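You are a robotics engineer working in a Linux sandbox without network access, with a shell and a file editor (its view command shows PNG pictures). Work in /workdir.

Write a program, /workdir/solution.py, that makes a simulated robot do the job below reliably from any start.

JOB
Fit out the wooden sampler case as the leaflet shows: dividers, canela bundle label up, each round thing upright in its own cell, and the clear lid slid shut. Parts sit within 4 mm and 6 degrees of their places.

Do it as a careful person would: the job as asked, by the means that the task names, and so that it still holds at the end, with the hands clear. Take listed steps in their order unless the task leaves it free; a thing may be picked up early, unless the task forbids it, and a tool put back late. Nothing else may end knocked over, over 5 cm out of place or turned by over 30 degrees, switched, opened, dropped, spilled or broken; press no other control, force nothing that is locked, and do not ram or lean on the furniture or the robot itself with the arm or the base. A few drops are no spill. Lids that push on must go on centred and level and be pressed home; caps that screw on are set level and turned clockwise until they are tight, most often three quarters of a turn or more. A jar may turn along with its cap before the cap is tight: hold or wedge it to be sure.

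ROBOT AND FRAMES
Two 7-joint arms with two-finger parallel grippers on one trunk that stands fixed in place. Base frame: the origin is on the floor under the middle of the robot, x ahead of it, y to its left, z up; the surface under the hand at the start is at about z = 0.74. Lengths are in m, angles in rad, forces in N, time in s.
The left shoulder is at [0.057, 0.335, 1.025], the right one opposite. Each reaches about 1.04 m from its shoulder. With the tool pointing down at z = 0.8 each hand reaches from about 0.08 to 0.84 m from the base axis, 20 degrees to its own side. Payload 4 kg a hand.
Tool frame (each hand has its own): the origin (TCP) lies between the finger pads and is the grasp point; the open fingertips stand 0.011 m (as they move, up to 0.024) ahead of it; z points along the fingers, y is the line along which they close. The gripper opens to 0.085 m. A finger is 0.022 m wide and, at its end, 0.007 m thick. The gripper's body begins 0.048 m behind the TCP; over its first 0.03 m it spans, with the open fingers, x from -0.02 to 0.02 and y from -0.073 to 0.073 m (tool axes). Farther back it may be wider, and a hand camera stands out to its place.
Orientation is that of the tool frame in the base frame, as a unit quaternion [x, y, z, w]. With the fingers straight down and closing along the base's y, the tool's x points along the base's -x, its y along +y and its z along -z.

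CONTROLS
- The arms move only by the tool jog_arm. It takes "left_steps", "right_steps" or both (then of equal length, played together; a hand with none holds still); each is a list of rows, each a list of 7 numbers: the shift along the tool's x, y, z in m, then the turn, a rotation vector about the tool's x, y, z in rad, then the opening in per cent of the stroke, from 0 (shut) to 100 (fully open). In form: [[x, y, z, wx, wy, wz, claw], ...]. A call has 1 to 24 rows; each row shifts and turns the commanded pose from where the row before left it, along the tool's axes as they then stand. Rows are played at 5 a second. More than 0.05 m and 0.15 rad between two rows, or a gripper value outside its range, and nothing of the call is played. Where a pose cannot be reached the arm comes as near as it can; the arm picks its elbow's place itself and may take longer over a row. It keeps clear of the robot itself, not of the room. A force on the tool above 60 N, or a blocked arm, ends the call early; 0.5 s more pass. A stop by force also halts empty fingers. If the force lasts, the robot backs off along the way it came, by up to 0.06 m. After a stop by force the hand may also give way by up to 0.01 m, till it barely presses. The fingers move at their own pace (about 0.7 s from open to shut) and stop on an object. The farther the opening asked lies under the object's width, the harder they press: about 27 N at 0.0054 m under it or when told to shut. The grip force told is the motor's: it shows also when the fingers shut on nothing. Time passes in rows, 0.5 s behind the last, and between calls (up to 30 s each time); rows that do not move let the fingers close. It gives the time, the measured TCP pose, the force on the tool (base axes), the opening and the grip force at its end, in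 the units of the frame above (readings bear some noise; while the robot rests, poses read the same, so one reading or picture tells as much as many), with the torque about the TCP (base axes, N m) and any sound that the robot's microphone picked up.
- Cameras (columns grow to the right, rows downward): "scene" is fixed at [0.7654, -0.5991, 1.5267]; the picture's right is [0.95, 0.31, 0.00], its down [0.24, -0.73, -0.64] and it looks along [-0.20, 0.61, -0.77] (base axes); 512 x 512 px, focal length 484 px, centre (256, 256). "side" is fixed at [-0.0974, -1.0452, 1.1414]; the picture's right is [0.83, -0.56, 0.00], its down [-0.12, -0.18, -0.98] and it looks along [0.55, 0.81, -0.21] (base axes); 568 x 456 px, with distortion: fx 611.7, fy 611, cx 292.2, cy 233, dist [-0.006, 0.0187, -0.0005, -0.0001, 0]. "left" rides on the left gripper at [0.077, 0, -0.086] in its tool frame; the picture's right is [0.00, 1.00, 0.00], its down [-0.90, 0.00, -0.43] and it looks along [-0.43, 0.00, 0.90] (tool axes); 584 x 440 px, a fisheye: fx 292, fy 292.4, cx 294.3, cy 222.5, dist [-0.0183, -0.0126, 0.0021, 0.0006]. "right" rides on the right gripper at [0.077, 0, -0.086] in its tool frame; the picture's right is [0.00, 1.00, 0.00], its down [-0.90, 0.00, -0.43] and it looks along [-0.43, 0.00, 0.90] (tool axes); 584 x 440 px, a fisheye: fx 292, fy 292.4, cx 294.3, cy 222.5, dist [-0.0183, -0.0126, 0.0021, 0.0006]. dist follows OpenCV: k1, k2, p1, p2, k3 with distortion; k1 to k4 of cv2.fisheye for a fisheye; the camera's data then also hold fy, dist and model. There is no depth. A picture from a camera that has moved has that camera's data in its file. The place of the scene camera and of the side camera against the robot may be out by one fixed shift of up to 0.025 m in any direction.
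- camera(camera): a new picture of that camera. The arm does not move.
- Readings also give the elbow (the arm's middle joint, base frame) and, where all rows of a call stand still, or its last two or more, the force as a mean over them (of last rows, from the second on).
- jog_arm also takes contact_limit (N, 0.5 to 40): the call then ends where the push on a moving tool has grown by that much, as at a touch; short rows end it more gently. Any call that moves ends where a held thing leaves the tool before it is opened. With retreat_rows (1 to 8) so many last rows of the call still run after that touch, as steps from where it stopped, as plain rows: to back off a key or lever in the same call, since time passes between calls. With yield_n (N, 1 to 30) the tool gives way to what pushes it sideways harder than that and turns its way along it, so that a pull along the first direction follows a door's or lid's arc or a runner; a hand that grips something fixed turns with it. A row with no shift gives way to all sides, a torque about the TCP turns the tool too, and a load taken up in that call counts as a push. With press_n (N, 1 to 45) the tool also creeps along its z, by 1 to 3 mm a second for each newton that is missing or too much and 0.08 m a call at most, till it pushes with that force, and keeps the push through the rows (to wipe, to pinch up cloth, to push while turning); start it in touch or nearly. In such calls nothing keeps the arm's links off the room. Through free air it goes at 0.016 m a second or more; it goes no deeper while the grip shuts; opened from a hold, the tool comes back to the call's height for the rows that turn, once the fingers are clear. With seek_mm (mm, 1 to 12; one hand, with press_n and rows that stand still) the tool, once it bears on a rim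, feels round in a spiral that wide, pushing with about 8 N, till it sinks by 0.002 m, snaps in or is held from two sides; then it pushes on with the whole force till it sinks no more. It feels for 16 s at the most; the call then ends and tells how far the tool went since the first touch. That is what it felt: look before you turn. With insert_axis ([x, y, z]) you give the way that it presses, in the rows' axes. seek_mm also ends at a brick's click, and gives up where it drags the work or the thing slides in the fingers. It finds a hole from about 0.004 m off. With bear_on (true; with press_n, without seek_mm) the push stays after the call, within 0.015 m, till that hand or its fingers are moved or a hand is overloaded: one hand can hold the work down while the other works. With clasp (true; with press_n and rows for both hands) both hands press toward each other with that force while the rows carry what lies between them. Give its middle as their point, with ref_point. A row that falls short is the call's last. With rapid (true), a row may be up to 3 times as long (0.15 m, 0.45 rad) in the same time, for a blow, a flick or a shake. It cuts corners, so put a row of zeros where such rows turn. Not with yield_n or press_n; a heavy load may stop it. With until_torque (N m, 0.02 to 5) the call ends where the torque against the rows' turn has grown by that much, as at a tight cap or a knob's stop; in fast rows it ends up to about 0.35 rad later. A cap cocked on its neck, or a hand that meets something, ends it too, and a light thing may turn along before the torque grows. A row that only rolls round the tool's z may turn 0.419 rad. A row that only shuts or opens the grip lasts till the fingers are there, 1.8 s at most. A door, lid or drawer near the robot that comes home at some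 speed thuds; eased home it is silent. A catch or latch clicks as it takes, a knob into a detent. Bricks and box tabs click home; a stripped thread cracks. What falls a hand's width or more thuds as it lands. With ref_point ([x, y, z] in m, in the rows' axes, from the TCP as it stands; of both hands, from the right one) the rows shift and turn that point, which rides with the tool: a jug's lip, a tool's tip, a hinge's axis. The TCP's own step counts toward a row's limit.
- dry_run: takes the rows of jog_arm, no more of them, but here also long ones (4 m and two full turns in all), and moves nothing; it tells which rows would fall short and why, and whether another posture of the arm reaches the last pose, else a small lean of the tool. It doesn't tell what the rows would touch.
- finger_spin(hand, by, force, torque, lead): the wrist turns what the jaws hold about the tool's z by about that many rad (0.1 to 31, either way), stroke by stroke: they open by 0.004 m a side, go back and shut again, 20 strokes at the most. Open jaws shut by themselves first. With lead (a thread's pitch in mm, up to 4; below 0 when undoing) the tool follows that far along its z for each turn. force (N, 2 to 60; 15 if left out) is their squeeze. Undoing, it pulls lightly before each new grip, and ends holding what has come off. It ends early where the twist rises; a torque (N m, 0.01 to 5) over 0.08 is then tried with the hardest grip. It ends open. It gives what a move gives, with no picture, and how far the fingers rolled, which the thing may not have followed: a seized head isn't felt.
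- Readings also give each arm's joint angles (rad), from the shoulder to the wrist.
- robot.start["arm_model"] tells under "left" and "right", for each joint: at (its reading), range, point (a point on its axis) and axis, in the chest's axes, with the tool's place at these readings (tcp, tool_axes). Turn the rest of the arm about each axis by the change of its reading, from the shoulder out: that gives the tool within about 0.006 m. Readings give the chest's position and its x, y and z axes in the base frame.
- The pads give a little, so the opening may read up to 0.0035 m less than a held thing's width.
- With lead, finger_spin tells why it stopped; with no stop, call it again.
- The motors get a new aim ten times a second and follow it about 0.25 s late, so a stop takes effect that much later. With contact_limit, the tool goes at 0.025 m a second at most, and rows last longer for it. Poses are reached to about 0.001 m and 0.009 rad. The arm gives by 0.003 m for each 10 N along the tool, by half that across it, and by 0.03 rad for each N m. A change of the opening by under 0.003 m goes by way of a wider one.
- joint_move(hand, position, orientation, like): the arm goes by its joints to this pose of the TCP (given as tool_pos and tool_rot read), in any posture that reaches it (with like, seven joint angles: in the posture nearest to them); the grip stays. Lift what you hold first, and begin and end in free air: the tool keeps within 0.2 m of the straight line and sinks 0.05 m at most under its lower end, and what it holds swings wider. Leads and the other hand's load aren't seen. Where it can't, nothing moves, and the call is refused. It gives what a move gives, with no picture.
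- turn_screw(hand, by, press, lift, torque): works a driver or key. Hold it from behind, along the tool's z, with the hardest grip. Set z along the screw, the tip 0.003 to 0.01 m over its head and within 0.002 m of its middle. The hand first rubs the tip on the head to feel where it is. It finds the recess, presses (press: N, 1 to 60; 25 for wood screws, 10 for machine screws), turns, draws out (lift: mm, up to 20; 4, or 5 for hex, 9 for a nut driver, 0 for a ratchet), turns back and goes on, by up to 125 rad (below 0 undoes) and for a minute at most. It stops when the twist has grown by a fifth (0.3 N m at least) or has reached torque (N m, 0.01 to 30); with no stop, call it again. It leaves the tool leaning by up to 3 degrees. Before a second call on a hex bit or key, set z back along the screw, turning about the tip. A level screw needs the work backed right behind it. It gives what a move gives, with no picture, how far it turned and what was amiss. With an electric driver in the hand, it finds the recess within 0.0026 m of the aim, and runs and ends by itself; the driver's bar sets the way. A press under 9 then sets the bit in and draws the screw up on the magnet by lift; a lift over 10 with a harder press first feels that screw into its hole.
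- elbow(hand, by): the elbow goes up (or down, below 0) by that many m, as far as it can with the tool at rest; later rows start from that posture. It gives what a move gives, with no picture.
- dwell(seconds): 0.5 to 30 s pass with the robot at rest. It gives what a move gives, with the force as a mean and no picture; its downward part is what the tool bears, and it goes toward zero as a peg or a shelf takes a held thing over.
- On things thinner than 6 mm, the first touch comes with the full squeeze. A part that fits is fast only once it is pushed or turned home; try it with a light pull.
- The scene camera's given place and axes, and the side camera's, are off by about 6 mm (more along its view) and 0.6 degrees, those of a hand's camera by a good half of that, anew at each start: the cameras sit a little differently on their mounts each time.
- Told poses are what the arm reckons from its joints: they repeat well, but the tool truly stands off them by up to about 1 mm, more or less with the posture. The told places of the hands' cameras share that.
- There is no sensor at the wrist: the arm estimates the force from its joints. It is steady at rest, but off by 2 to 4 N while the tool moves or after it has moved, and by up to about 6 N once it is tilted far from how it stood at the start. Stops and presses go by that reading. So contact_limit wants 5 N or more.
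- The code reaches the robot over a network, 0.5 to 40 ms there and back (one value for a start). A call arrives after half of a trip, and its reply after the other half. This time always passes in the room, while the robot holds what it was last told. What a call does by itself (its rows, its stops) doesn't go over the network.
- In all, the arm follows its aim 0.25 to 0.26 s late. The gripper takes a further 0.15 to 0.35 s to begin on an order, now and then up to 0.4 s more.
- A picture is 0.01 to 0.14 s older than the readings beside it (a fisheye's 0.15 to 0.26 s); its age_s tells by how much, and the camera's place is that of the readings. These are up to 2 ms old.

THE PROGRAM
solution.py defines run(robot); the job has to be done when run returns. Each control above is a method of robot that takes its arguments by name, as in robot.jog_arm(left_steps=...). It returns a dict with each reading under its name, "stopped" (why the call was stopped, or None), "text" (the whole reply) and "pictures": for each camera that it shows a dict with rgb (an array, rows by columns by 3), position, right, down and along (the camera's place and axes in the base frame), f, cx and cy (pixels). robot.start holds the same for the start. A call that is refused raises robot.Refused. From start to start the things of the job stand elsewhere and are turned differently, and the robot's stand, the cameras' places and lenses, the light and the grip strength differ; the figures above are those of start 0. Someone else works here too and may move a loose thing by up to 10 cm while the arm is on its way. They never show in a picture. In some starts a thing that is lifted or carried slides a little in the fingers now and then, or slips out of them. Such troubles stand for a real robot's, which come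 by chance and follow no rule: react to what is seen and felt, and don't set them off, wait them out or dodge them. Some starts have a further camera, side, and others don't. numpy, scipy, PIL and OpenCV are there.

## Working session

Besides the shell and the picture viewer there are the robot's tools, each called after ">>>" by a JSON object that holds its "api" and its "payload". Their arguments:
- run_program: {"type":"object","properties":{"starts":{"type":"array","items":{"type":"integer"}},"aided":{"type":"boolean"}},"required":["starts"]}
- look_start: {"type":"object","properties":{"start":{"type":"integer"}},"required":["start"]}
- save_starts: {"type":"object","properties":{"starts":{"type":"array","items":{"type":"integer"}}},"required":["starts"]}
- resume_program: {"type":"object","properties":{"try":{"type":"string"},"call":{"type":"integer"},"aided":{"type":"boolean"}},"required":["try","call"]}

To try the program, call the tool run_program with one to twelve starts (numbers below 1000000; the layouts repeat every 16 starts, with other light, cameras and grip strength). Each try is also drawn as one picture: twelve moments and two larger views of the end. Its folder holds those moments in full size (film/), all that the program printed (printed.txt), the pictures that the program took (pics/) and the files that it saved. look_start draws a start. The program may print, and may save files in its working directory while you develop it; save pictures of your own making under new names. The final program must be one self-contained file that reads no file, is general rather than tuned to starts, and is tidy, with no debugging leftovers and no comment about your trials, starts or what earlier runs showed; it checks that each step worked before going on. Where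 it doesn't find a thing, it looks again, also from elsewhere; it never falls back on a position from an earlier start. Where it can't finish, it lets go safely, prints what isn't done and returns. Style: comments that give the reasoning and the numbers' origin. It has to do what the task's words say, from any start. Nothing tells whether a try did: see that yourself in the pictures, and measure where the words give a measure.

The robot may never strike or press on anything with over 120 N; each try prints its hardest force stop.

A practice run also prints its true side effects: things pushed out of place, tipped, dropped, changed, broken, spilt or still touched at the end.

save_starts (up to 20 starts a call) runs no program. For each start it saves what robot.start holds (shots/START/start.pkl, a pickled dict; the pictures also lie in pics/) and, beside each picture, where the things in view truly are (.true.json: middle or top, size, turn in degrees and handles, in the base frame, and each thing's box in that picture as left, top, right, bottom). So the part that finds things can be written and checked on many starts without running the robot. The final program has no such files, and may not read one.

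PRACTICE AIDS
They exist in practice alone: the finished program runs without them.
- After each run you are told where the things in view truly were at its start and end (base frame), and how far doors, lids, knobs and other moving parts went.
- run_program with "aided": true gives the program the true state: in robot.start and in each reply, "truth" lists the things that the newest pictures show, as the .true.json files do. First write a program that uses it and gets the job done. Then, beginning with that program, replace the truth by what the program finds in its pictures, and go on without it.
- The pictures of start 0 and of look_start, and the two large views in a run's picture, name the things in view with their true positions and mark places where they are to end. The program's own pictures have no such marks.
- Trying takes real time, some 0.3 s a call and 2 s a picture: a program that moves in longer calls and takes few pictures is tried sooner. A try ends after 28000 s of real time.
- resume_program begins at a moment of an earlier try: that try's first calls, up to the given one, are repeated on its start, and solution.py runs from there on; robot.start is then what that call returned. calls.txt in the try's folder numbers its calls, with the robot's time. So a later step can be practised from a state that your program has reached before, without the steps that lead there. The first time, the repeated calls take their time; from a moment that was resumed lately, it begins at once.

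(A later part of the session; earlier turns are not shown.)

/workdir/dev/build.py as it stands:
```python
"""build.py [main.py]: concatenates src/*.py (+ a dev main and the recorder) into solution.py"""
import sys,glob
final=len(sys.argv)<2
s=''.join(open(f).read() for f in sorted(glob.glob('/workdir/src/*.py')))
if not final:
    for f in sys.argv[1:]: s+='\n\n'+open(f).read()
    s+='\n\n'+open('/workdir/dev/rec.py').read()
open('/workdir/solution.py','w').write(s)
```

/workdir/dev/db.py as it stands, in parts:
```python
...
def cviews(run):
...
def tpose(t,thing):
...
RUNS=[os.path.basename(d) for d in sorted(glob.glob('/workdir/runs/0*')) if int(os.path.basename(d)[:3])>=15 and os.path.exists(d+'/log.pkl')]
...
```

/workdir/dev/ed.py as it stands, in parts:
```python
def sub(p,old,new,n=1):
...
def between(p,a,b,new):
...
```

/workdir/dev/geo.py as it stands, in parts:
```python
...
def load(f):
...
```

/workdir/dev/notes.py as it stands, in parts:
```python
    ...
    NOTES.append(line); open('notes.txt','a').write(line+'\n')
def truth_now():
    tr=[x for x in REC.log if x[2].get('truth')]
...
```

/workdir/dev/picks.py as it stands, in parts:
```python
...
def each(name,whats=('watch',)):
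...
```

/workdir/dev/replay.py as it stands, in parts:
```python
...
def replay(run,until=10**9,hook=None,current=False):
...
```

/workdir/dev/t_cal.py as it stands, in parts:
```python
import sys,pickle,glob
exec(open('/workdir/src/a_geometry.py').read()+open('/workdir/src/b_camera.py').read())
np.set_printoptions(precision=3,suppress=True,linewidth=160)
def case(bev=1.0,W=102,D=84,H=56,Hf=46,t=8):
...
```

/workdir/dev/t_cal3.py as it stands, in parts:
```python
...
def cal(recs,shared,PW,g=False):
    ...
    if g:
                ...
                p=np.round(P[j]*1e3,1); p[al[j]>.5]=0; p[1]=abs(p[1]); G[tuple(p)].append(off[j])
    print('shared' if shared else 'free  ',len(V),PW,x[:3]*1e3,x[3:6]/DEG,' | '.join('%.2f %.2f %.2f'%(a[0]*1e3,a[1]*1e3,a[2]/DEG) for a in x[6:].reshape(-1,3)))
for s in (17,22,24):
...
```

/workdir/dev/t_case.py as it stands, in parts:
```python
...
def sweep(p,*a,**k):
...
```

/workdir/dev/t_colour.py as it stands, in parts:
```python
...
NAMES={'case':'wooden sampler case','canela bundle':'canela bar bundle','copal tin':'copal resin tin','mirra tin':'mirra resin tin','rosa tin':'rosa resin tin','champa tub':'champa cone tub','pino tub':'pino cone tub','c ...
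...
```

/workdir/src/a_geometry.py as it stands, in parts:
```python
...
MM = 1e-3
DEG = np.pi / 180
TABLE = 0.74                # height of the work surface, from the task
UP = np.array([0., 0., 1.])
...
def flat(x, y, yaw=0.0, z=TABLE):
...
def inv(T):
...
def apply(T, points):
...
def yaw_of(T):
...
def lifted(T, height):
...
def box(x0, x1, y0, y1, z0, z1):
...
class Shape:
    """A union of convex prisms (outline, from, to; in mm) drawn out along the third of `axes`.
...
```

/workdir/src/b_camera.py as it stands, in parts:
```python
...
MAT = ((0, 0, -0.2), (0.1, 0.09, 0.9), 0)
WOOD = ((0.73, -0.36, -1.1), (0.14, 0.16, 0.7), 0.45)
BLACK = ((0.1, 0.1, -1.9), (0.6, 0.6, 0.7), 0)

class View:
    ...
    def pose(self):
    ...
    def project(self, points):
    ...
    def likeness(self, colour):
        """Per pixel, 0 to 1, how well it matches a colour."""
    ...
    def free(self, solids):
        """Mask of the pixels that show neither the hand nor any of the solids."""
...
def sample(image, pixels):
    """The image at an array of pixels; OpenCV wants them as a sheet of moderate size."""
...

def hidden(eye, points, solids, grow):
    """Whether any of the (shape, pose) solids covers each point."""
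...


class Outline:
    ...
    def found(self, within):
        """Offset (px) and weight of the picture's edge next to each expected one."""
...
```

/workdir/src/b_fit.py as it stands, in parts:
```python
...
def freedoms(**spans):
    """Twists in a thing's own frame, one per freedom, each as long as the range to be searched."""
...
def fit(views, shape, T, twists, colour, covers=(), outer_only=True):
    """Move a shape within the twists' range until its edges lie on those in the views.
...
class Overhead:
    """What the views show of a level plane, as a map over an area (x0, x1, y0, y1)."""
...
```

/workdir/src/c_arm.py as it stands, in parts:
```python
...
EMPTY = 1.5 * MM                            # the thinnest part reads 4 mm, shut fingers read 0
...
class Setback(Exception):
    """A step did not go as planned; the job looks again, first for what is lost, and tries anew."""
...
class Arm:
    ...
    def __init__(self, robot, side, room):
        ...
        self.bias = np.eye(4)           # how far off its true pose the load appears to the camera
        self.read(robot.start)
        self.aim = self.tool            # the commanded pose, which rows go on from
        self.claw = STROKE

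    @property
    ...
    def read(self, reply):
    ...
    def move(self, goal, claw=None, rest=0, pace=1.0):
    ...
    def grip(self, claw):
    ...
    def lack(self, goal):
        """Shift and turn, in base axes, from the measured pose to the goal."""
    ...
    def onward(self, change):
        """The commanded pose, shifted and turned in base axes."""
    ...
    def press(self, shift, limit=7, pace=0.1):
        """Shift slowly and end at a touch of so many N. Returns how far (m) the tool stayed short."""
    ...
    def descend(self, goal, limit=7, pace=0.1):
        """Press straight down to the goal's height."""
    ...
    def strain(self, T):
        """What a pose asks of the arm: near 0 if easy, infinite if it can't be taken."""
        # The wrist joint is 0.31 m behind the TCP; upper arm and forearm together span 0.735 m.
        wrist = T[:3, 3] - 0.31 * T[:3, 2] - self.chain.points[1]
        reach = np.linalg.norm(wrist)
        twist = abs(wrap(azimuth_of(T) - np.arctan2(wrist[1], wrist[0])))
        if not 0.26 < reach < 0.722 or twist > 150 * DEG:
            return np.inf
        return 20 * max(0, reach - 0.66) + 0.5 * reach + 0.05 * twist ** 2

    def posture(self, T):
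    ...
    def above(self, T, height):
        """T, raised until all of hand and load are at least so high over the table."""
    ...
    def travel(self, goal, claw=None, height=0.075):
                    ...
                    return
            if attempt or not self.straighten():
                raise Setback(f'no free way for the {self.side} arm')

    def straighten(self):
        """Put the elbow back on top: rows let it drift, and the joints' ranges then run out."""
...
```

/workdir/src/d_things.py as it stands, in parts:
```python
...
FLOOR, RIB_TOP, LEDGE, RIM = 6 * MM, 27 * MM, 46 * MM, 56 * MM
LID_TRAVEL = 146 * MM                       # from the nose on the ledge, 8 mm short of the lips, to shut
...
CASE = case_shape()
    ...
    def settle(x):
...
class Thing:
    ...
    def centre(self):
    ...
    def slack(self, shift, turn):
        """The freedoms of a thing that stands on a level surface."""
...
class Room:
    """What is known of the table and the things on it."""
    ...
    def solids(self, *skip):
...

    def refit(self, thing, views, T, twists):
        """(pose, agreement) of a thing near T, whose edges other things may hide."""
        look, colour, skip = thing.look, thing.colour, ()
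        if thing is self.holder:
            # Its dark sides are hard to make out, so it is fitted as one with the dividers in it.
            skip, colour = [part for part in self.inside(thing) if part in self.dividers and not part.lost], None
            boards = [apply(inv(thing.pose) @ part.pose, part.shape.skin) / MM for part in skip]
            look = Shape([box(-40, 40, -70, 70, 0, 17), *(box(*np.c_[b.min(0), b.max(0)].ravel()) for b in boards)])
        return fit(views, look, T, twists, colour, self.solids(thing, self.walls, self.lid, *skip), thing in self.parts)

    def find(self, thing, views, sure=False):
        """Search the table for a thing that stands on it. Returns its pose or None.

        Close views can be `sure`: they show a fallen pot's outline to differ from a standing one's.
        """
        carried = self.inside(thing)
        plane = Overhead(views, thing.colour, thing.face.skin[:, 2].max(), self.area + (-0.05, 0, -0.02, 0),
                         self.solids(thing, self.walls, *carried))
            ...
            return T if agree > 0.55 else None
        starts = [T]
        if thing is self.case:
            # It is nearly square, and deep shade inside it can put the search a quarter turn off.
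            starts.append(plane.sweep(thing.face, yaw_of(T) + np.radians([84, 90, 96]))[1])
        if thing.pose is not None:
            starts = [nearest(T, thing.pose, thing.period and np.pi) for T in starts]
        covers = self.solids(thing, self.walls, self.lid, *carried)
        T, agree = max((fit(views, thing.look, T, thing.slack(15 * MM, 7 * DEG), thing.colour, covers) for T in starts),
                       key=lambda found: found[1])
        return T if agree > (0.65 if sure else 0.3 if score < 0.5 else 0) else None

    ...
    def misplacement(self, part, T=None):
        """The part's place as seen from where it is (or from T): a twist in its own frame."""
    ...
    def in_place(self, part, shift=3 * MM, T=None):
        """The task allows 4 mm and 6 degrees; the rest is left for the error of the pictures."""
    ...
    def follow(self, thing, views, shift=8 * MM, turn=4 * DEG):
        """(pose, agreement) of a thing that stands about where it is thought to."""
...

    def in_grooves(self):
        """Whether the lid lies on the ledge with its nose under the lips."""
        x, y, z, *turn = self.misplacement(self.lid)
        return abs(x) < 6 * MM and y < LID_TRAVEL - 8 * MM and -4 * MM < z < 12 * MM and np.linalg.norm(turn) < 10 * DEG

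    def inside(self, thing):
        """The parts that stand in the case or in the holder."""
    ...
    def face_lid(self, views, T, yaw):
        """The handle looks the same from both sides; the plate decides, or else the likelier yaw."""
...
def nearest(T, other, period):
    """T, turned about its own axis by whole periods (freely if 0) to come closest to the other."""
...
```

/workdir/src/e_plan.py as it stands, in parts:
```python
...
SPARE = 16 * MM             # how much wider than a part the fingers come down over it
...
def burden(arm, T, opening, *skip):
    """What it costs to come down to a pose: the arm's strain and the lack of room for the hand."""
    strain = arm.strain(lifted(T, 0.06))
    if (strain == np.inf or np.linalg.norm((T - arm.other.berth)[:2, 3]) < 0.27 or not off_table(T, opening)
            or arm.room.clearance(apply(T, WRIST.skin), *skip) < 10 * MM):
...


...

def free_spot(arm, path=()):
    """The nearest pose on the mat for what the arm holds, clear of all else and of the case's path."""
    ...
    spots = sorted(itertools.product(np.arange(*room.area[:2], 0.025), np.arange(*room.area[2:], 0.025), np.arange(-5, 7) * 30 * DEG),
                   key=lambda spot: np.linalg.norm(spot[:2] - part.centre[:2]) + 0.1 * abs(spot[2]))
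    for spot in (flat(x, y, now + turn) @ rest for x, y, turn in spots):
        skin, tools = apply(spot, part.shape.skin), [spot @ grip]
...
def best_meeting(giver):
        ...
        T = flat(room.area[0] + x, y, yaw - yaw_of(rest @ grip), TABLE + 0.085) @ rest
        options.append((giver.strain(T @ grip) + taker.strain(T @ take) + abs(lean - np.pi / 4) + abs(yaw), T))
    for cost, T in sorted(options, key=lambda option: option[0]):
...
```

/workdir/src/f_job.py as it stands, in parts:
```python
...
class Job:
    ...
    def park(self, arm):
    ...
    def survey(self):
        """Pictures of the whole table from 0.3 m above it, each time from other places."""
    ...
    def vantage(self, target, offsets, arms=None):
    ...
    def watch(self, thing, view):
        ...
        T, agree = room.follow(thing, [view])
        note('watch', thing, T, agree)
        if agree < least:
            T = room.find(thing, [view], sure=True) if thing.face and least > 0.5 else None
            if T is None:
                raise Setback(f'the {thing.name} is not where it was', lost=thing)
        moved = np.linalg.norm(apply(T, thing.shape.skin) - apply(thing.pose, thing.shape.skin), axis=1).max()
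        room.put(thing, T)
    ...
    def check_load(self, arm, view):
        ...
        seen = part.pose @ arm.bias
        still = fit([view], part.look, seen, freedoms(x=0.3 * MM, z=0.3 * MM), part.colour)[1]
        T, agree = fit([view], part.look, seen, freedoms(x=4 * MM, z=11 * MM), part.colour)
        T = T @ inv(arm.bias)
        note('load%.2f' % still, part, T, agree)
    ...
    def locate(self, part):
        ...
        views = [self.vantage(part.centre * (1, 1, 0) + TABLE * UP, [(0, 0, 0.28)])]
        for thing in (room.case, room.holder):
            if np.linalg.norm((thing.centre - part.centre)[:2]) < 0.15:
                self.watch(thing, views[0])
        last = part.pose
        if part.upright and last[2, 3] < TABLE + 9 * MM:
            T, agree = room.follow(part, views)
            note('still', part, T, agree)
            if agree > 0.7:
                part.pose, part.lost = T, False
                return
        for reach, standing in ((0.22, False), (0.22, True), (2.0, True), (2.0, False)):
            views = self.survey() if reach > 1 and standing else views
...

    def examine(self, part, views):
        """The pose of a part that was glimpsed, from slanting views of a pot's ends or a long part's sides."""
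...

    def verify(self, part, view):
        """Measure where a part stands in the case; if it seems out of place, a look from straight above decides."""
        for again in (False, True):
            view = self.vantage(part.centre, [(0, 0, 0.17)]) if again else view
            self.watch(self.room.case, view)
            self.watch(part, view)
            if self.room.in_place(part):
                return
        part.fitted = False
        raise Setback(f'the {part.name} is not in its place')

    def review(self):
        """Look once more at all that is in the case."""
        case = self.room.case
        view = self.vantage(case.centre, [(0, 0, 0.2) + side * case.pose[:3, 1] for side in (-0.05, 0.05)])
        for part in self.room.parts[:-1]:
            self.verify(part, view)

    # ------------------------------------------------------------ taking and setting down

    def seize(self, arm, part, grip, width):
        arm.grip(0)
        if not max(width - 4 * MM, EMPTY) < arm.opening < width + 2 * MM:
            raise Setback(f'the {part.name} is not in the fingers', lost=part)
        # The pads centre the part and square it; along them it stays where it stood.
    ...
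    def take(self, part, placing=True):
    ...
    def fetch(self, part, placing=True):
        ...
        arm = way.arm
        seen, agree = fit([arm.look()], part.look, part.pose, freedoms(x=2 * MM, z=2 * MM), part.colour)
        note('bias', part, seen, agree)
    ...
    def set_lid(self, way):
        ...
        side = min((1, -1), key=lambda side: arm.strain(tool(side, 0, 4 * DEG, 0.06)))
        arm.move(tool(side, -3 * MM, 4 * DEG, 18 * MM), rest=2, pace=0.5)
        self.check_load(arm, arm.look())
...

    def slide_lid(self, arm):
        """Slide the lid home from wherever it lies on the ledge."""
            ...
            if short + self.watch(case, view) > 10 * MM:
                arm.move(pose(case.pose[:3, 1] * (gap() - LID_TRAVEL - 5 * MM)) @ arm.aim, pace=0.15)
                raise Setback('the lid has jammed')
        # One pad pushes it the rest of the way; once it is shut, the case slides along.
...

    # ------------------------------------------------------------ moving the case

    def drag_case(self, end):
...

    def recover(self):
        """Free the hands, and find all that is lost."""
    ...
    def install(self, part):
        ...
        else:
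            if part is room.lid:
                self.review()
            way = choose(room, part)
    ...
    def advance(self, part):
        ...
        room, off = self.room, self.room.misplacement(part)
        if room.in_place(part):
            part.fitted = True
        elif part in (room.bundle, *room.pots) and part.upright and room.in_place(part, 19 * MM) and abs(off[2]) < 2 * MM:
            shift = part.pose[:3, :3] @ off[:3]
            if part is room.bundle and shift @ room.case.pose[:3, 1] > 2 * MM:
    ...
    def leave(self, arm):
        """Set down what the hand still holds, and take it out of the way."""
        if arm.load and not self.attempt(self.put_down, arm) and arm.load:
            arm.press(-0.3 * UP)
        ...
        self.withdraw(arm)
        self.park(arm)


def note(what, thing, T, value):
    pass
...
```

```bash
cd /workdir/dev; cat > /tmp/l3.py <<'EOF'
import sys; sys.path.insert(0,'/workdir/dev')
from picks import *
R=Room(); b=R.lid
new=((0.6,-0.22,-0.6),(0.13,0.15,0.7),0.4)
VAR=[(b.colour,True),(new,True),(new,False),(None,False),(b.colour,False)]
E=[];AG=[]
for run,n,v,t,c in each('lid',('watch','still')):
    yaw=t['yaw']*DEG
    best=None
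    # truth is the plate's middle; try both ways round
    for a in (0,np.pi):
        T0=flat(0,0,yaw+a,0); T0[:3,3]=t['centre']-T0[:3,:3]@b.shape.middle
        d=np.linalg.norm((T0-v.tool)[:2,3])
        if best is None or d<best[0]: best=d,T0
    T0=best[1]; T0[2,3]=TABLE+(0.046 if T0[2,3]>TABLE+.02 else 0)
    eye=apply(inv(T0),v.eye)*1e3
    if np.linalg.norm(eye)>300: continue
    cov=[(CASE,flat(*c['centre'][:2],c['yaw']*DEG))] if c and T0[2,3]<TABLE+.02 else []
    line='%s %3d z%2.0f eye %4.0f %4.0f %4.0f'%(run[9:],n,(T0[2,3]-TABLE)*1e3,*eye); row=[]
    for col,oo in VAR:
        es=[fit([v],b.look,T0@pose((dx*MM,1*MM,0)),b.slack(.008,.07),col,cov,oo) for dx in (-4,4)]
        e=[(inv(T0)@T)[0,3]*1e3*np.sign(eye[0]) for T,a in es]; row.append(e); AG.append(min(a for T,a in es))
        line+=' | %4.1f %4.1f %.2f'%(*e,AG[-1])
    E.append(row)
    if np.abs(row[1:]).max()>1.6: print(line)
E=np.array(E); print(len(E),'mean',E.mean((0,2)).round(2),'rms',np.sqrt((E**2).mean((0,2))).round(2),'max',np.abs(E).max((0,2)).round(2))
AG=np.array(AG).reshape(len(E),-1); print(np.percentile(AG,[0,10,50],axis=0).round(2))
EOF
python3 /tmp/l3.py
```

```text
64 287 z46 eye   77   -2  127 | -7.6 -1.0 0.79 | -1.1 -1.1 0.95 | -1.2 -1.2 0.93 | -1.3 -1.3 0.93 | -7.6 -1.2 0.71
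66 286 z 0 eye  -74    7  150 | -4.5 -4.5 0.69 |  0.3  0.3 0.79 |  0.2  0.2 0.81 |  0.2  0.2 0.81 | -4.5 -4.5 0.64
70 298 z 0 eye  -79   -0  154 | -5.0 -5.0 0.92 |  0.4  0.4 1.00 |  0.4  0.4 0.99 |  0.4  0.4 0.99 |  0.4 -5.0 0.86
77 279 z 0 eye   80   -1  154 | -3.7 -3.7 0.85 |  1.1  1.1 0.98 |  1.1  1.1 0.98 |  1.1  1.1 0.98 | -3.7 -3.7 0.79
79 356 z46 eye   80    4  129 | -5.3 -5.3 0.87 |  1.1  1.1 0.90 |  1.0  1.0 0.90 |  1.0  1.0 0.84 | -5.3 -5.3 0.80
85 355 z 0 eye -132   65  161 |  3.5 -4.3 0.02 |  3.5 -4.1 0.02 |  5.6 -6.0 0.01 |  5.7 -4.5 0.02 |  5.6 -6.0 0.01
85 359 z 0 eye   76    1  161 | -4.5 -4.5 0.80 |  0.4  0.4 0.93 |  0.3  0.3 0.90 |  0.3  0.3 0.92 | -4.5  0.3 0.74
85 376 z 0 eye   82    1  162 | -4.2 -4.2 0.77 |  0.6  0.6 0.89 |  0.7  0.7 0.90 |  0.7  0.7 0.90 | -4.2 -4.2 0.72
85 416 z 0 eye  -80   -0  161 | -5.3 -5.3 0.83 | -0.2 -0.2 0.96 | -0.3 -0.3 0.95 | -0.3 -0.3 0.95 | -0.3 -5.3 0.77
90 259 z 0 eye -135   36  159 | -0.0 -4.0 0.00 | -0.0 -4.0 0.00 | -0.0 -4.0 0.00 | -0.0 -4.0 0.00 | -0.0 -4.0 0.00
91 269 z 0 eye   55   69  268 | -4.0  4.7 0.02 | -4.0  4.7 0.02 | -2.8 -2.9 0.01 | -11.3 10.0 0.01 | -2.8 -2.9 0.01
34 mean [-1.72 -0.08 -0.16 -0.07 -1.06] rms [3.09 1.26 1.36 2.18 2.45] max [ 7.56  4.66  5.99 11.33  7.56]
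[[0.   0.   0.   0.   0.  ]
 [0.67 0.74 0.74 0.78 0.66]
 [0.87 0.92 0.9  0.91 0.87]]
```

```bash
cd /workdir/dev; cat > /tmp/l4.py <<'EOF'
import sys; sys.path.insert(0,'/workdir/dev')
from db import *
new=((0.6,-0.22,-0.6),(0.13,0.15,0.7),0.4)
done=set()
for run in RUNS[::-1]:
    st=run.split('start')[1]
    if st in done or int(run[:3])<19: continue
    done.add(st)
    try: V=cviews(run)[:6]
    except Exception as e: print(run,e); continue
    if len(V)<6: continue
    tr={}
    for v in V:
        for t in v.truth or []: tr[t['name']]=t
    if 'clear sliding lid' not in tr: continue
    R=Room(); R.area=V[0].area; R.walls.pose=None
    for p in R.dividers: p.pose=None
    R.holder.pose=None
    c=tr['wooden sampler case']; R.case.pose=flat(*c['centre'][:2],c['yaw']*DEG)
    line=run
    h=[t for n,t in tr.items() if 'holder' in n]
    if h:
        R.holder.pose=flat(*h[0]['centre'][:2],h[0]['yaw']*DEG)
        for k,p in enumerate(R.dividers): p.pose=R.holder.pose@pose((0,(54-36*k)*MM,8*MM))
    for p in R.pots+[R.bundle]:
        t=tr.get(NAMES[p.name])
        if t: p.pose=tpose(t,p)
    for col in (R.lid.colour,new):
        b=R.lid
        plane=Overhead(V,col,.0185,R.area+(-0.05,0,-0.02,0),R.solids(b,R.walls))
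        s,T=plane.sweep(b.face,np.arange(0,180,6)*DEG)
        d=np.linalg.norm(T[:2,3]-tr['clear sliding lid']['centre'][:2])*1e3
        line+='  | %.2f d %.0f'%(s,d)
    print(line)
EOF
python3 /tmp/l4.py
```

```text
Traceback (most recent call last):
  File "/tmp/l4.py", line 26, in <module>
    t=tr.get(NAMES[p.name])
             ^^^^^
NameError: name 'NAMES' is not defined
```

```bash
cd /workdir/dev; sed -i '2a exec(open("/workdir/dev/notes.py").readline())' /tmp/l4.py; python3 /tmp/l4.py
```

```text
023_start94  | 0.76 d 72  | 0.88 d 72
023_start91  | 0.70 d 70  | 0.84 d 70
023_start90  | 0.71 d 71  | 0.81 d 71
023_start89  | 0.73 d 70  | 0.86 d 70
023_start87  | 0.74 d 72  | 0.87 d 72
023_start85  | 0.77 d 67  | 0.87 d 67
023_start84  | 0.75 d 70  | 0.86 d 70
023_start81  | 0.72 d 71  | 0.82 d 71
023_start79  | 0.69 d 68  | 0.85 d 68
023_start77  | 0.75 d 68  | 0.86 d 68
023_start72  | 0.74 d 72  | 0.86 d 72
021_start70  | 0.75 d 71  | 0.85 d 70
021_start67  | 0.65 d 71  | 0.84 d 71
021_start66  | 0.76 d 72  | 0.84 d 69
020_start76  | 0.73 d 72  | 0.84 d 69
020_start64  | 0.66 d 70  | 0.85 d 70
```

```bash
cd /workdir/dev; cat > /tmp/e1.py <<'EOF'
import sys; sys.path.insert(0,'/workdir/dev')
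from ed import *
D='d_things.py'
between(D,'    def refit(self, thing, views, T, twists):','    def find(self, thing, views, sure=False):','''    def refit(self, thing, views, T, twists):
        """(pose, agreement) of a thing near T, whose edges other things may hide."""
        look, colour, skip = thing.look, END_GRAIN if thing is self.lid else thing.colour, ()
        if thing is self.holder:
            # Its dark sides are hard to make out, so it is fitted as one with the dividers in it.
            skip, colour = [part for part in self.inside(thing) if part in self.dividers and not part.lost], None
            boards = [apply(inv(thing.pose) @ part.pose, part.shape.skin) / MM for part in skip]
            look = Shape([box(-40, 40, -70, 70, 0, 17), *(box(*np.c_[b.min(0), b.max(0)].ravel()) for b in boards)])
        covers = self.solids(thing, self.walls, self.lid, *skip)
        T, agree = fit(views, look, T, twists, colour, covers, thing in self.parts)
        if thing is self.bundle:
            # Its long sides fit as well when it has been moved along them; the mat then shows at one end.
            spine = apply(T, np.linspace((-78, 0, 32), (78, 0, 32), 40) * MM)
            agree *= min(view.share(MAT, spine, covers) for view in views) < 0.04 or 0
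        return T, agree

''')
sub(D,'''        starts = [T]
        if thing is self.case:
            # It is nearly square, and deep shade inside it can put the search a quarter turn off.
            starts.append(plane.sweep(thing.face, yaw_of(T) + np.radians([84, 90, 96]))[1])
        if thing.pose is not None:
            starts = [nearest(T, thing.pose, thing.period and np.pi) for T in starts]
        covers = self.solids(thing, self.walls, self.lid, *carried)
        T, agree = max((fit(views, thing.look, T, thing.slack(15 * MM, 7 * DEG), thing.colour, covers) for T in starts),
                       key=lambda found: found[1])
''','''        starts, slack = [T], thing.slack(15 * MM, 7 * DEG)
        if thing is self.case:
            # It is nearly square, and deep shade inside it can put the search a quarter turn off.
            starts.append(plane.sweep(thing.face, yaw_of(T) + np.radians([84, 90, 96]))[1])
        if thing.pose is not None:
            starts = [nearest(T, thing.pose, thing.period and np.pi) for T in starts]
        if thing is self.case:
            covers = self.solids(thing, self.walls, self.lid, *carried)
            T, agree = max((fit(views, CASE, T, slack, WOOD, covers) for T in starts), key=lambda found: found[1])
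        else:
            T, agree = self.refit(thing, views, starts[0], slack)
''')
sub(D,"agree *= min(view.share(MAT, spine, covers) for view in views) < 0.04 or 0","agree *= share(views, MAT, spine, covers) < 0.04")
sub('b_camera.py','''BLACK = (''','''END_GRAIN = ((0.6, -0.22, -0.6), (0.13, 0.15, 0.7), 0.4)      # takes in the dark ends of the lid's handle
BLACK = (''')
sub('b_camera.py','''def hidden(eye,''','''def share(views, colour, points, covers):
    """The share of the points, as far as they are in plain view, that show a colour."""
    total = weight = 0
    for view in views:
        pixels = view.project(points)
        clear = sample(view.free(covers), pixels)
        total, weight = total + clear @ (sample(view.likeness(colour), pixels) > 0.5), weight + clear.sum()
    return total / max(weight, 1)


def hidden(eye,''')
F='f_job.py'
sub(F,'''        still = fit([view], part.look, seen, freedoms(x=0.3 * MM, z=0.3 * MM), part.colour)[1]
        T, agree = fit([view], part.look, seen, freedoms(x=4 * MM, z=11 * MM), part.colour)
''','''        still = self.room.refit(part, [view], seen, freedoms(x=0.3 * MM, z=0.3 * MM))[1]
        T, agree = self.room.refit(part, [view], seen, freedoms(x=4 * MM, z=11 * MM))
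''')
sub(F,"fit([arm.look()], part.look, part.pose, freedoms(x=2 * MM, z=2 * MM), part.colour)","self.room.refit(part, [arm.look()], part.pose, freedoms(x=2 * MM, z=2 * MM))")
EOF
cat ed.py; python3 /tmp/e1.py
cat > /tmp/l5.py <<'EOF'
import sys; sys.path.insert(0,'/workdir/dev')
from picks import *
R=Room(); b=R.bundle; S=[]
for run,n,v,t,c in each('canela',('watch','still','bias')):
    T0=tpose(t,b)
    if abs(T0[2,3]-TABLE)>.003: continue
    cov=[(CASE,flat(*c['centre'][:2],c['yaw']*DEG))] if c else []
    row=[share([v],MAT,apply(T0@pose((dx*MM,0,0)),np.linspace((-78,0,32),(78,0,32),40)*MM),cov) for dx in (0,3,-3,15,-15,25,-25)]
    S.append(row)
    if max(row[:3])>.01: print(run,n,np.round(row,2))
print(len(S)); print(np.percentile(S,[0,10,50,90,100],axis=0).round(2))
# survey views
for run in RUNS[-22:]:
    V=cviews(run)[:6]; ts=[t for v in V for t in v.truth or [] if t['name']=='canela bar bundle']
    if ts and len(V)==6:
        T0=tpose(ts[0],b); print(run[9:],np.round([share(V,MAT,apply(T0@pose((dx*MM,0,0)),np.linspace((-78,0,32),(78,0,32),40)*MM),[]) for dx in (0,5,-5)],3),end='; ')
EOF
python3 /tmp/l5.py
```

```text
def sub(p,old,new,n=1):
    p='/workdir/src/'+p; s=open(p).read(); assert s.count(old)>=1,(p,old); open(p,'w').write(s.replace(old,new) if n==0 else s.replace(old,new,n))
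def between(p,a,b,new):
    p='/workdir/src/'+p; s=open(p).read(); i=s.index(a); j=s.index(b,i) if b else len(s); open(p,'w').write(s[:i]+new+s[j:])
023_start87 31 [0.19 0.15 0.22 0.04 0.25 0.   0.23]
55
[[0.   0.   0.   0.   0.   0.   0.  ]
 [0.   0.   0.   0.   0.   0.   0.  ]
 [0.   0.   0.   0.   0.03 0.08 0.1 ]
 [0.   0.   0.   0.05 0.05 0.12 0.1 ]
 [0.19 0.15 0.22 0.05 0.25 0.12 0.23]]
76 [0. 0. 0.]; 64 [0. 0. 0.]; 76 [0. 0. 0.]; 64 [0. 0. 0.]; 76 [0. 0. 0.]; 66 [0. 0. 0.]; 67 [0. 0. 0.]; 70 [0. 0. 0.]; 72 [0. 0. 0.]; 77 [0. 0. 0.]; 79 [0. 0. 0.]; 72 [0. 0. 0.]; 77 [0. 0. 0.]; 79 [0. 0. 0.]; 81 [0. 0. 0.]; 84 [0. 0. 0.]; 85 [0. 0. 0.]; 87 [0. 0. 0.]; 89 [0. 0. 0.]; 90 [0. 0. 0.]; 91 [0. 0. 0.]; 94 [0. 0. 0.]; 
```

```bash
cd /workdir/dev; sed -n '/def bed/,/def reach_over/p' ../src/f_job.py; cat > /tmp/e2.py <<'EOF'
import sys; sys.path.insert(0,'/workdir/dev')
from ed import *
D='d_things.py'; F='f_job.py'; A='c_arm.py'; P='e_plan.py'
sub(D,"covers) < 0.04","covers) < 0.02")
sub(D,"-4 * MM < z < 12 * MM","-7.5 * MM < z < 12 * MM")
# arm
sub(A,'''        self.read(robot.start)
        self.aim = self.tool ''','''        self.missed = []                # goals that it could not get to
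        self.read(robot.start)
        self.aim = self.tool ''')
sub(A,'''        # The wrist joint is 0.31 m behind the TCP; upper arm and forearm together span 0.735 m.
''','''        # The wrist joint is 0.31 m behind the TCP; the elbow lets it be 0.255 to 0.735 m from the shoulder.
''')
sub(A,'''        if not 0.26 < reach < 0.722 or twist > 150 * DEG:
            return np.inf
        return 20 * max(0, reach - 0.66) + 0.5 * reach + 0.05 * twist ** 2
''','''        if not 0.28 < reach < 0.722 or twist > 150 * DEG:
            return np.inf
        misses = sum(np.linalg.norm((T - goal)[:2, 3]) < 0.03 and np.abs((T - goal)[:3, :3]).max() < 0.15 for goal in self.missed)
        return 20 * max(0, reach - 0.66, 0.32 - reach) + 0.5 * reach + 0.05 * twist ** 2 + 4 * misses
''')
sub(A,'''                        self.aim = self.tool
                        raise Setback(f'the {self.side} arm fell short')''','''                        self.aim = self.tool
                        self.missed.append(goal)
                        raise Setback(f'the {self.side} arm fell short')''')
sub(A,'''            if attempt or not self.straighten():
''','''            if attempt or not self.straighten():
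                self.missed.append(goal)
''')
sub(P,"    strain = arm.strain(lifted(T, 0.06))\n","    strain = max(arm.strain(T), arm.strain(lifted(T, 0.06)))\n")
sub(P,'''                   key=lambda spot: np.linalg.norm(spot[:2] - part.centre[:2]) + 0.1 * abs(spot[2]))
''','''                   key=lambda spot: np.linalg.norm(spot[:2] - part.centre[:2]) + 0.1 * abs(spot[2]) + 2 * brink(room, spot[0]))
''')
sub(P,'''def free_spot(arm, path=()):''','''def brink(room, x):
    """How far x lies within the strip along the table's near edge from which a dropped part may tumble off."""
    return max(0, room.area[0] + 0.17 - x)


def free_spot(arm, path=()):''')
sub(P,"abs(lean - np.pi / 4) + abs(yaw), T))","abs(lean - np.pi / 4) + abs(yaw) + 30 * brink(room, T[0, 3]), T))")
# job
sub(F,'''        note('watch', thing, T, agree)
        if agree < least:
''','''        if agree < 0.75 and thing is room.case:
            # A part that sticks on its way in takes the case along.
            T, agree = max((T, agree), room.follow(thing, [view], 32 * MM, 6 * DEG), key=lambda found: found[1])
        note('watch', thing, T, agree)
        if agree < least:
''')
between(F,"        last = part.pose\n        if part.upright and last","        for reach, standing in",'''        last = part.pose
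        stood = part.upright and last[2, 3] < TABLE + 9 * MM or part is room.lid and room.in_grooves()
        if stood and self.still_stands(part, views):
            return
''')
sub(F,'''    def examine(self, part, views):''','''    def still_stands(self, part, views):
        """Whether a part that was not seen to fall stands where it did, or else somewhere on the mat."""
        room, last = self.room, part.pose
        T, agree = room.follow(part, views)
        for wide in (False, True):
            part.pose = last
            if agree < 0.7 and part.face and (T := room.find(part, self.survey() if wide else views)) is not None:
                part.pose = T
                view = self.vantage(part.centre, [(0, 0, 0.2)])
                T, agree = room.follow(part, [view])
                T = room.face_lid([view], T, yaw_of(last)) if part is room.lid else T
        note('still', part, last if T is None else T, agree)
        part.pose, part.lost = (last, True) if agree < 0.7 else (T, False)
        return not part.lost

    def examine(self, part, views):''')
between(F,"        arm.move(tool(side, -3 * MM, 4 * DEG, 18 * MM), rest=2","    def slide_lid",'''        above = tool(side, -6 * MM, 4 * DEG, 18 * MM)
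        arm.move(above, rest=2, pace=0.5)
        self.check_load(arm, arm.look())
        arm.settle(tool(side, -6 * MM, 4 * DEG, 18 * MM))
        # Midway up the 10 mm cheek, the low edge is brought to bear on it; the case gives way.
        if arm.descend(tool(side, -6 * MM, 4 * DEG, 4 * MM)) > 2 * MM:
            raise Setback('the lid met something above the ledge')
        arm.settle(tool(side, 4 * MM, 4 * DEG, 4 * MM), pace=0.1)
        arm.move(arm.onward(arm.lack(tool(side, 4 * MM, 0, 2 * MM))), rest=1, pace=0.1)
        self.check_load(arm, arm.look())
        self.slide_lid(arm)

''')
sub(F,'''        above = tool(side, -6 * MM, 4 * DEG, 18 * MM)
        arm.move(above, rest=2, pace=0.5)''','''        arm.move(tool(side, -6 * MM, 4 * DEG, 18 * MM), rest=2, pace=0.5)''')
sub(F,'''                arm.move(pose(case.pose[:3, 1] * (gap() - LID_TRAVEL - 5 * MM)) @ arm.aim, pace=0.15)
''','')
sub(F,'''    # ------------------------------------------------------------ moving the case
''','''    def feel_lid(self):
        """Were one edge of the plate on top of its lip, the handle would stand 5 mm too high."""
        lid = self.room.lid
        arm, goal = self.reach_over(lid, lid.pose[:3, 3] + lid.height * UP)
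        high = arm.descend(goal, limit=5, pace=0.05)
        note('felt', lid, lid.pose, high / MM)
        self.withdraw(arm)
        if high > 2.5 * MM:
            lid.pose = lifted(lid.pose, min(high, 5 * MM))
            self.take(lid)
            raise Setback('the lid is not in both grooves')

    # ------------------------------------------------------------ moving the case
''')
between(F,"    def recover(self):","        for thing in (room.case, room.holder):\n            if thing.lost",'''    def disengage(self, arm):
        """Take the hand up and out of whatever it was at; a lid must come out of its grooves first."""
        room = self.room
        if arm.load is room.lid and room.in_grooves():
            arm.move(pose(room.case.pose[:3, 1] * (room.misplacement(room.lid)[1] - LID_TRAVEL - 5 * MM)) @ arm.aim, pace=0.15)
        elif not arm.load and arm.claw < arm.opening - EMPTY:
            arm.grip(arm.opening + 5 * MM)
        if not np.allclose(arm.above(arm.aim, 0.06), arm.aim):
            self.withdraw(arm)

    def recover(self):
        """Free the hands, and find all that is lost."""
        room = self.room
        for arm in room.arms:
            self.disengage(arm)
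''')
sub(F,'''            if part is room.lid:
                self.review()''','''            if part is room.lid and part.pose[2, 3] < TABLE + FLOOR:
                self.review()''')
sub(F,'''        if room.in_place(part):
            part.fitted = True''','''        if room.in_place(part):
            if part is room.lid:
                self.feel_lid()
            part.fitted = True''')
between(F,"        if arm.load and not self.attempt(self.put_down, arm)","        self.park(arm)\n\n\ndef note",'''        self.disengage(arm)
        if arm.load and not self.attempt(self.put_down, arm) and arm.load:
            arm.press(-0.3 * UP)
            self.let_go(arm, arm.load.pose, SPARE)
        self.disengage(arm)
''')
EOF
python3 /tmp/e2.py; cd ..; python3 dev/build.py dev/notes.py; grep -n "felt\|pushed" dev/notes.py; tail -12 runs/023_start77/notes.txt; python3 dev/calls.py 023_start77 296 310 2>&1 | tail -16
```

```text
    def bed(self, arm, goal):
        """Press down to the goal, rubbing where it sticks. Returns whether the tool got there."""
        for radius in (1.5 * MM, 2.5 * MM, None):
            # The arm gives 0.3 mm a newton, so 3 mm beyond the goal make a firm touch.
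            arm.descend(lifted(goal, -3 * MM), limit=8, pace=0.07)
            high = -arm.lack(goal)[2]
            note('bed', self.room.case, self.room.case.pose, high / MM)
            if high < 2.5 * MM or not radius:
                return high < 2.5 * MM
            self.rub(arm, 2 * MM, radius)

    def reach_over(self, part, point, shift=np.zeros(3)):
17:    if ts and what not in('bed','pushed'):
302 pushed   lid          0.000 d[  0.0   0.0   0.0   0.0   0.0   0.0]
302 load0.62 lid          0.547 d[ -0.7  -0.0  -3.4   0.0   0.0  -0.0] err[ -5.8   1.2  -6.6] yaw    0 tilt 4/0
302 watch    case         0.612 d[ -1.1  -0.5   0.0   0.0   0.0   0.6] err[ -0.8   0.3   0.0] yaw    1 tilt 0/0
306 pushed   lid          0.000 d[  0.0   0.0   0.0   0.0   0.0   0.0]
306 load0.59 lid          0.735 d[  4.6   0.0  -3.8  -0.0   0.0  -0.0] err[  0.1   1.8  -8.0] yaw   -0 tilt 4/0
306 watch    case         0.668 d[ -0.0   0.1   0.0   0.0   0.0   0.2] err[ -0.8   0.4   0.0] yaw    1 tilt 0/0
311 pushed   lid          0.000 d[  0.0   0.0   0.0   0.0   0.0   0.0]
311 load0.81 lid          0.812 d[  0.2   0.0   0.1   0.0   0.0   0.0] err[ -0.9   1.3  -4.5] yaw   -0 tilt 3/0
311 watch    case         0.742 d[ -2.1   0.6   0.0   0.0   0.0  -1.1] err[  0.1   2.0   0.0] yaw   -0 tilt 0/0
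316 watch    case         0.822 d[  0.3   0.4   0.0   0.0   0.0   0.3] err[  0.5   0.4   0.0] yaw    0 tilt 0/0
316 watch    lid          0.802 d[  0.0   0.3   0.0   0.0   0.0  -0.7] err[ -1.6   0.7  -4.8] yaw   -1 tilt 3/0
    == lid          off [ 2.9 -0.1  4.8] tilt 3 t 548
296 camera right []
297 jog r 5 t521.8 [370.8  21.8  75.3] az-89.35 [ 0.08 -0.08] F [-0.7 -1.3  3.2] w15.1 cmd [-2.5 -0.1  1.4]  
298 jog r 5 t523.3 [370.6  21.5  74.9] az-89.03 [-0. -0.] F [-1.2 -1.7  3.3] w15.1 cmd [0. 0. 0.]  
299 jog r 3 t524.4 [370.7  22.9  75.4] az-89.03 [-0.08  0.08] F [-1.1 -1.6  2.7] w15.1 cmd [-0.7 -0.   0. ]  
300 jog r 3 t525.6 [370.7  22.8  75.1] az-88.87 [-0.    0.16] F [-1.7 -0.5  3.4] w15.1 cmd [ 0.7  0.  -0. ]  
301 jog r 10 t528.1 [401.6  23.3  76.1] az-88.87 [-0. -0.] F [-1.4 -0.8  2.9] w15.7 cmd [  0.2 -30.   -0.4]  
302 camera right []
303 jog r 5 t529.7 [401.3  22.3  76.2] az-88.54 [0.08 0.08] F [-2.4  0.5  3.9] w15.7 cmd [ 1.5  0.  -0. ]  
304 jog r 3 t530.9 [401.3  22.   75.7] az-88.38 [0.08 0.08] F [-1.7  0.9  4.2] w15.7 cmd [ 0.  -0.   0.7]  
305 jog r 10 t533.4 [431.2  22.9  76.1] az-88.22 [-0.08  0.24] F [-2.2  0.6  4.6] w15.7 cmd [  0.2 -30.   -0.4]  
306 camera right []
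307 jog r 6 t535.2 [431.1  25.   76.9] az-88.54 [-0.41  0.24] F [ 0.3 -1.7  1.2] w15.7 cmd [-3.8 -0.1 -3.2]  
308 jog r 5 t536.8 [431.   27.5  79.7] az-88.06 [-0.33  0.48] F [-0.9 -2.9 -0.2] w15.1 cmd [-1.7 -0.  -2.4]  
309 jog r 5 t538.3 [430.7  27.2  79.4] az-87.89 [-0.    0.16] F [-0.9 -2.3 -0.1] w15.1 cmd [ 0.8  0.  -0. ]  
310 jog r 10 t540.8 [461.7  28.   79.4] az-88.06 [ 0.   -0.16] F [-2.5 -1.8  1.1] w15.1 cmd [  0.3 -30.   -0. ]  
```

```bash
cd /workdir; sed -i "s/what not in('bed','pushed')/what not in('bed','pushed','felt')/" dev/notes.py; cat > dev/agree.py <<'EOF'
"""agree.py RUNPREFIX... : low agreement values by thing"""
import sys,glob,collections,numpy as np
D=collections.defaultdict(list)
for pre in sys.argv[1:]:
  for f in sorted(glob.glob('/workdir/runs/%s*/notes.txt'%pre)):
    last=''
    for l in open(f):
        if l[4:9]=='watch':
            name=l[13:25].strip(); D[name+(' +lid' if name=='case' and 'lid' in last[13:25] else '')].append((float(l[26:31]),f.split('start')[1].split('/')[0]+':'+l[:3].strip()))
        last=l
for k,v in D.items(): v.sort(); print('%-14s n%4d med %.2f  '%(k,len(v),v[len(v)//2][0]),' '.join('%.2f(%s)'%x for x in v[:7]))
EOF
python3 dev/agree.py 023 021 020
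```

```text
case           n 873 med 0.98   0.04(85:518) 0.17(72:46) 0.45(72:88) 0.62(79:356) 0.64(85:460) 0.68(87:341) 0.69(84:151)
canela bundl   n  81 med 0.88   0.26(87:31) 0.53(91:58) 0.56(94:88) 0.58(76:51) 0.59(72:67) 0.60(79:59) 0.61(87:253)
divider hold   n  57 med 0.90   0.76(90:129) 0.81(66:84) 0.81(85:139) 0.81(79:127) 0.82(94:157) 0.84(90:106) 0.85(66:153)
plain long d   n  49 med 0.80   0.44(79:80) 0.49(85:414) 0.51(70:295) 0.54(64:75) 0.56(85:374) 0.57(67:243) 0.58(85:330)
slotted long   n  52 med 0.94   0.38(79:267) 0.46(76:253) 0.48(79:271) 0.49(79:277) 0.49(79:283) 0.54(81:130) 0.61(67:243)
left short d   n  51 med 0.97   0.42(79:279) 0.43(79:273) 0.45(72:265) 0.48(76:253) 0.48(79:285) 0.49(64:248) 0.63(90:256)
right short    n  50 med 0.97   0.48(81:281) 0.48(85:330) 0.52(85:351) 0.66(70:295) 0.67(91:283) 0.69(79:287) 0.69(90:256)
copal tin      n  47 med 1.00   0.85(76:143) 0.91(70:31) 0.92(90:151) 0.93(85:188) 0.94(64:142) 0.94(77:157) 0.96(67:139)
mirra tin      n  46 med 1.00   0.97(81:188) 0.99(85:204) 1.00(64:160) 1.00(64:173) 1.00(64:250) 1.00(66:188) 1.00(66:204)
rosa tin       n  46 med 1.00   0.91(77:200) 0.91(66:207) 0.94(84:175) 0.96(91:183) 0.97(91:198) 1.00(64:175) 1.00(64:188)
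champa tub     n  45 med 1.00   0.06(85:259) 0.64(90:203) 0.66(67:190) 0.72(66:226) 0.81(81:224) 0.93(77:219) 0.97(85:269)
clay burner    n  44 med 1.00   0.92(90:222) 0.94(79:230) 0.97(72:227) 1.00(64:212) 1.00(64:229) 1.00(64:250) 1.00(66:245)
pino tub       n  46 med 1.00   0.82(77:256) 0.94(70:46) 1.00(79:248) 1.00(64:231) 1.00(64:246) 1.00(64:250) 1.00(66:262)
lid            n  33 med 0.86   0.00(85:355) 0.24(90:259) 0.69(66:286) 0.76(90:312) 0.77(64:287) 0.77(64:289) 0.79(85:359)
case +lid      n  66 med 0.75   0.01(85:456) 0.39(85:450) 0.60(79:344) 0.60(64:277) 0.61(77:302) 0.64(64:280) 0.64(66:311)
```

```bash
cd /workdir/dev; cat > /tmp/e3.py <<'EOF'
import sys; sys.path.insert(0,'/workdir/dev')
from ed import *
D='d_things.py'; F='f_job.py'
between(F,"        room = self.room\n        # Against the case's wood","        moved = np.linalg.norm",'''        room, least = self.room, self.room.convincing(thing)
        T, agree = room.follow(thing, [view])
        if agree < 0.75 and thing is room.case:
            # A part that sticks on its way in takes the case along.
            far, better = room.follow(thing, [view], 32 * MM, 6 * DEG)
            T, agree = (far, better) if better > max(agree + 0.1, 0.55) else (T, agree)
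        note('watch', thing, T, agree)
        if agree < least:
            T = room.find(thing, [view], sure=True) if thing.face and least > 0.5 else None
            if T is None:
                raise Setback(f'the {thing.name} is not where it was', lost=thing)
''')
sub(D,'''    def in_grooves(self):''','''    def convincing(self, thing):
        """The least agreement at which a thing is believed to stand there."""
        # A part's edges are faint against the case's wood, and so are the case's under the lid.
        if thing in self.inside(self.case) or thing is self.case and self.lid.pose is not None and self.in_grooves():
            return 0.45
        # The holder, when it stands one slot off, still agrees to 0.6.
        return 0.72 if thing is self.holder else 0.6

    def in_grooves(self):''')
between(F,"    def verify(self, part, view):","    # ------------------------------------------------------------ taking and",'''    def verify(self, part, view):
        """Measure where a part stands in the case; if it seems out of place, a look from straight above decides."""
        room = self.room
        self.watch(room.case, view)
        T, agree = room.follow(part, [view])
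        note('watch', part, T, agree)
        if agree > room.convincing(part) and room.in_place(part, T=T):
            part.pose = T
            return
        view = self.vantage(part.centre, [(0, 0, 0.17)])
        self.watch(room.case, view)
        self.watch(part, view)
        if not room.in_place(part):
            part.fitted = False
            raise Setback(f'the {part.name} is not in its place')

    def review(self):
        """Look once more at all that stands loose in the case; the dividers are locked in their notches."""
        room = self.room
        view = self.vantage(room.case.centre, [(0, 0, 0.2) + side * room.case.pose[:3, 1] for side in (-0.05, 0.05)])
        for part in (room.bundle, *room.pots):
            self.verify(part, view)

''')
between(F,"        room, last = self.room, part.pose\n        T, agree = room.follow(part, views)","        return not part.lost",'''        room, last = self.room, part.pose
        T, agree = room.follow(part, views)
        note('still', part, T, agree)
        part.lost = agree < room.convincing(part) + 0.1
        for wide in (False, True):
            if part.lost and part.face and (T := room.find(part, self.survey() if wide else views)) is not None:
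                part.pose = T
                view = self.vantage(part.centre, [(0, 0, 0.2)])
                T, agree = room.follow(part, [view])
                note('moved', part, T, agree)
                T = room.face_lid([view], T, yaw_of(last)) if part is room.lid else T
                part.pose, part.lost = last, agree < 0.7
        part.pose = last if part.lost else T
''')
EOF
python3 /tmp/e3.py; cd ..; python3 dev/build.py dev/notes.py; cat > /tmp/r85.py <<'EOF'
import sys; sys.path.insert(0,'/workdir/dev')
from replay import *
def hook(g):
    J=g['Job']; w=J.watch
    def watch(s,thing,view):
        n=len(g['REC'].log)-1
        if thing is s.room.case and n>325:
            a=s.room.follow(thing,[view]); b=s.room.follow(thing,[view],.032,6*DEG)
            t=[t for t in g['truth_now']() if 'sampler case' in t['name']]
            if t and a[1]<.8: print(n,'%.2f %.2f'%(a[1],b[1]),np.round((a[0][:2,3]-t[0]['centre'][:2])*1e3,1),np.round((b[0][:2,3]-t[0]['centre'][:2])*1e3,1))
        return w(s,thing,view)
    J.watch=watch
g=replay(sys.argv[1],until=int(sys.argv[2]),hook=hook)
EOF
python3 /tmp/r85.py 023_start85 452 | tail; python3 /tmp/r85.py 023_start79 460 | tail -7
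```

```text
Setback: the lid has slipped out. 366
  372 located  lid           err[  1.1   0.5   0.3] yaw   -0 tilt 0/0
383 0.78 0.78 [ 0.3 -0. ] [ 0.3 -0. ]
Setback: the lid has jammed. 405
424 0.74 0.74 [ 0.1 -0.4] [ 0.1 -0.4]
426 0.76 0.76 [-0.2 -0.1] [-0.2 -0.1]
450 0.39 0.94 [-26.7   1.6] [ 0.3 -0.3]
Setback: the case is not where it was. 451
Setback: the lid has slipped out. 453
end of log
Setback: the left short divider is not where it was. 280
lid None site [ 0.6   0.02 13.82]
344 0.60 0.51 [ 2.5 -0.1] [-7.3 38.8]
347 0.71 0.63 [ 1.4 -0.3] [-7.6 37.7]
351 0.66 0.66 [ 0.6 -0.7] [ 0.6 -0.7]
356 0.62 0.69 [ 0.4 -1.3] [ 0.7 -2.9]
The case is fitted out and shut.
```

```bash
cd /workdir/dev; python3 - <<'EOF'
from ed import *
sub('f_job.py',"max(agree + 0.1, 0.55)","max(agree + 0.1, 0.72)")
EOF
cd ..; python3 dev/build.py dev/notes.py; python3 -m pyflakes solution.py | head
```

```text
python3.13: No module named pyflakes
```

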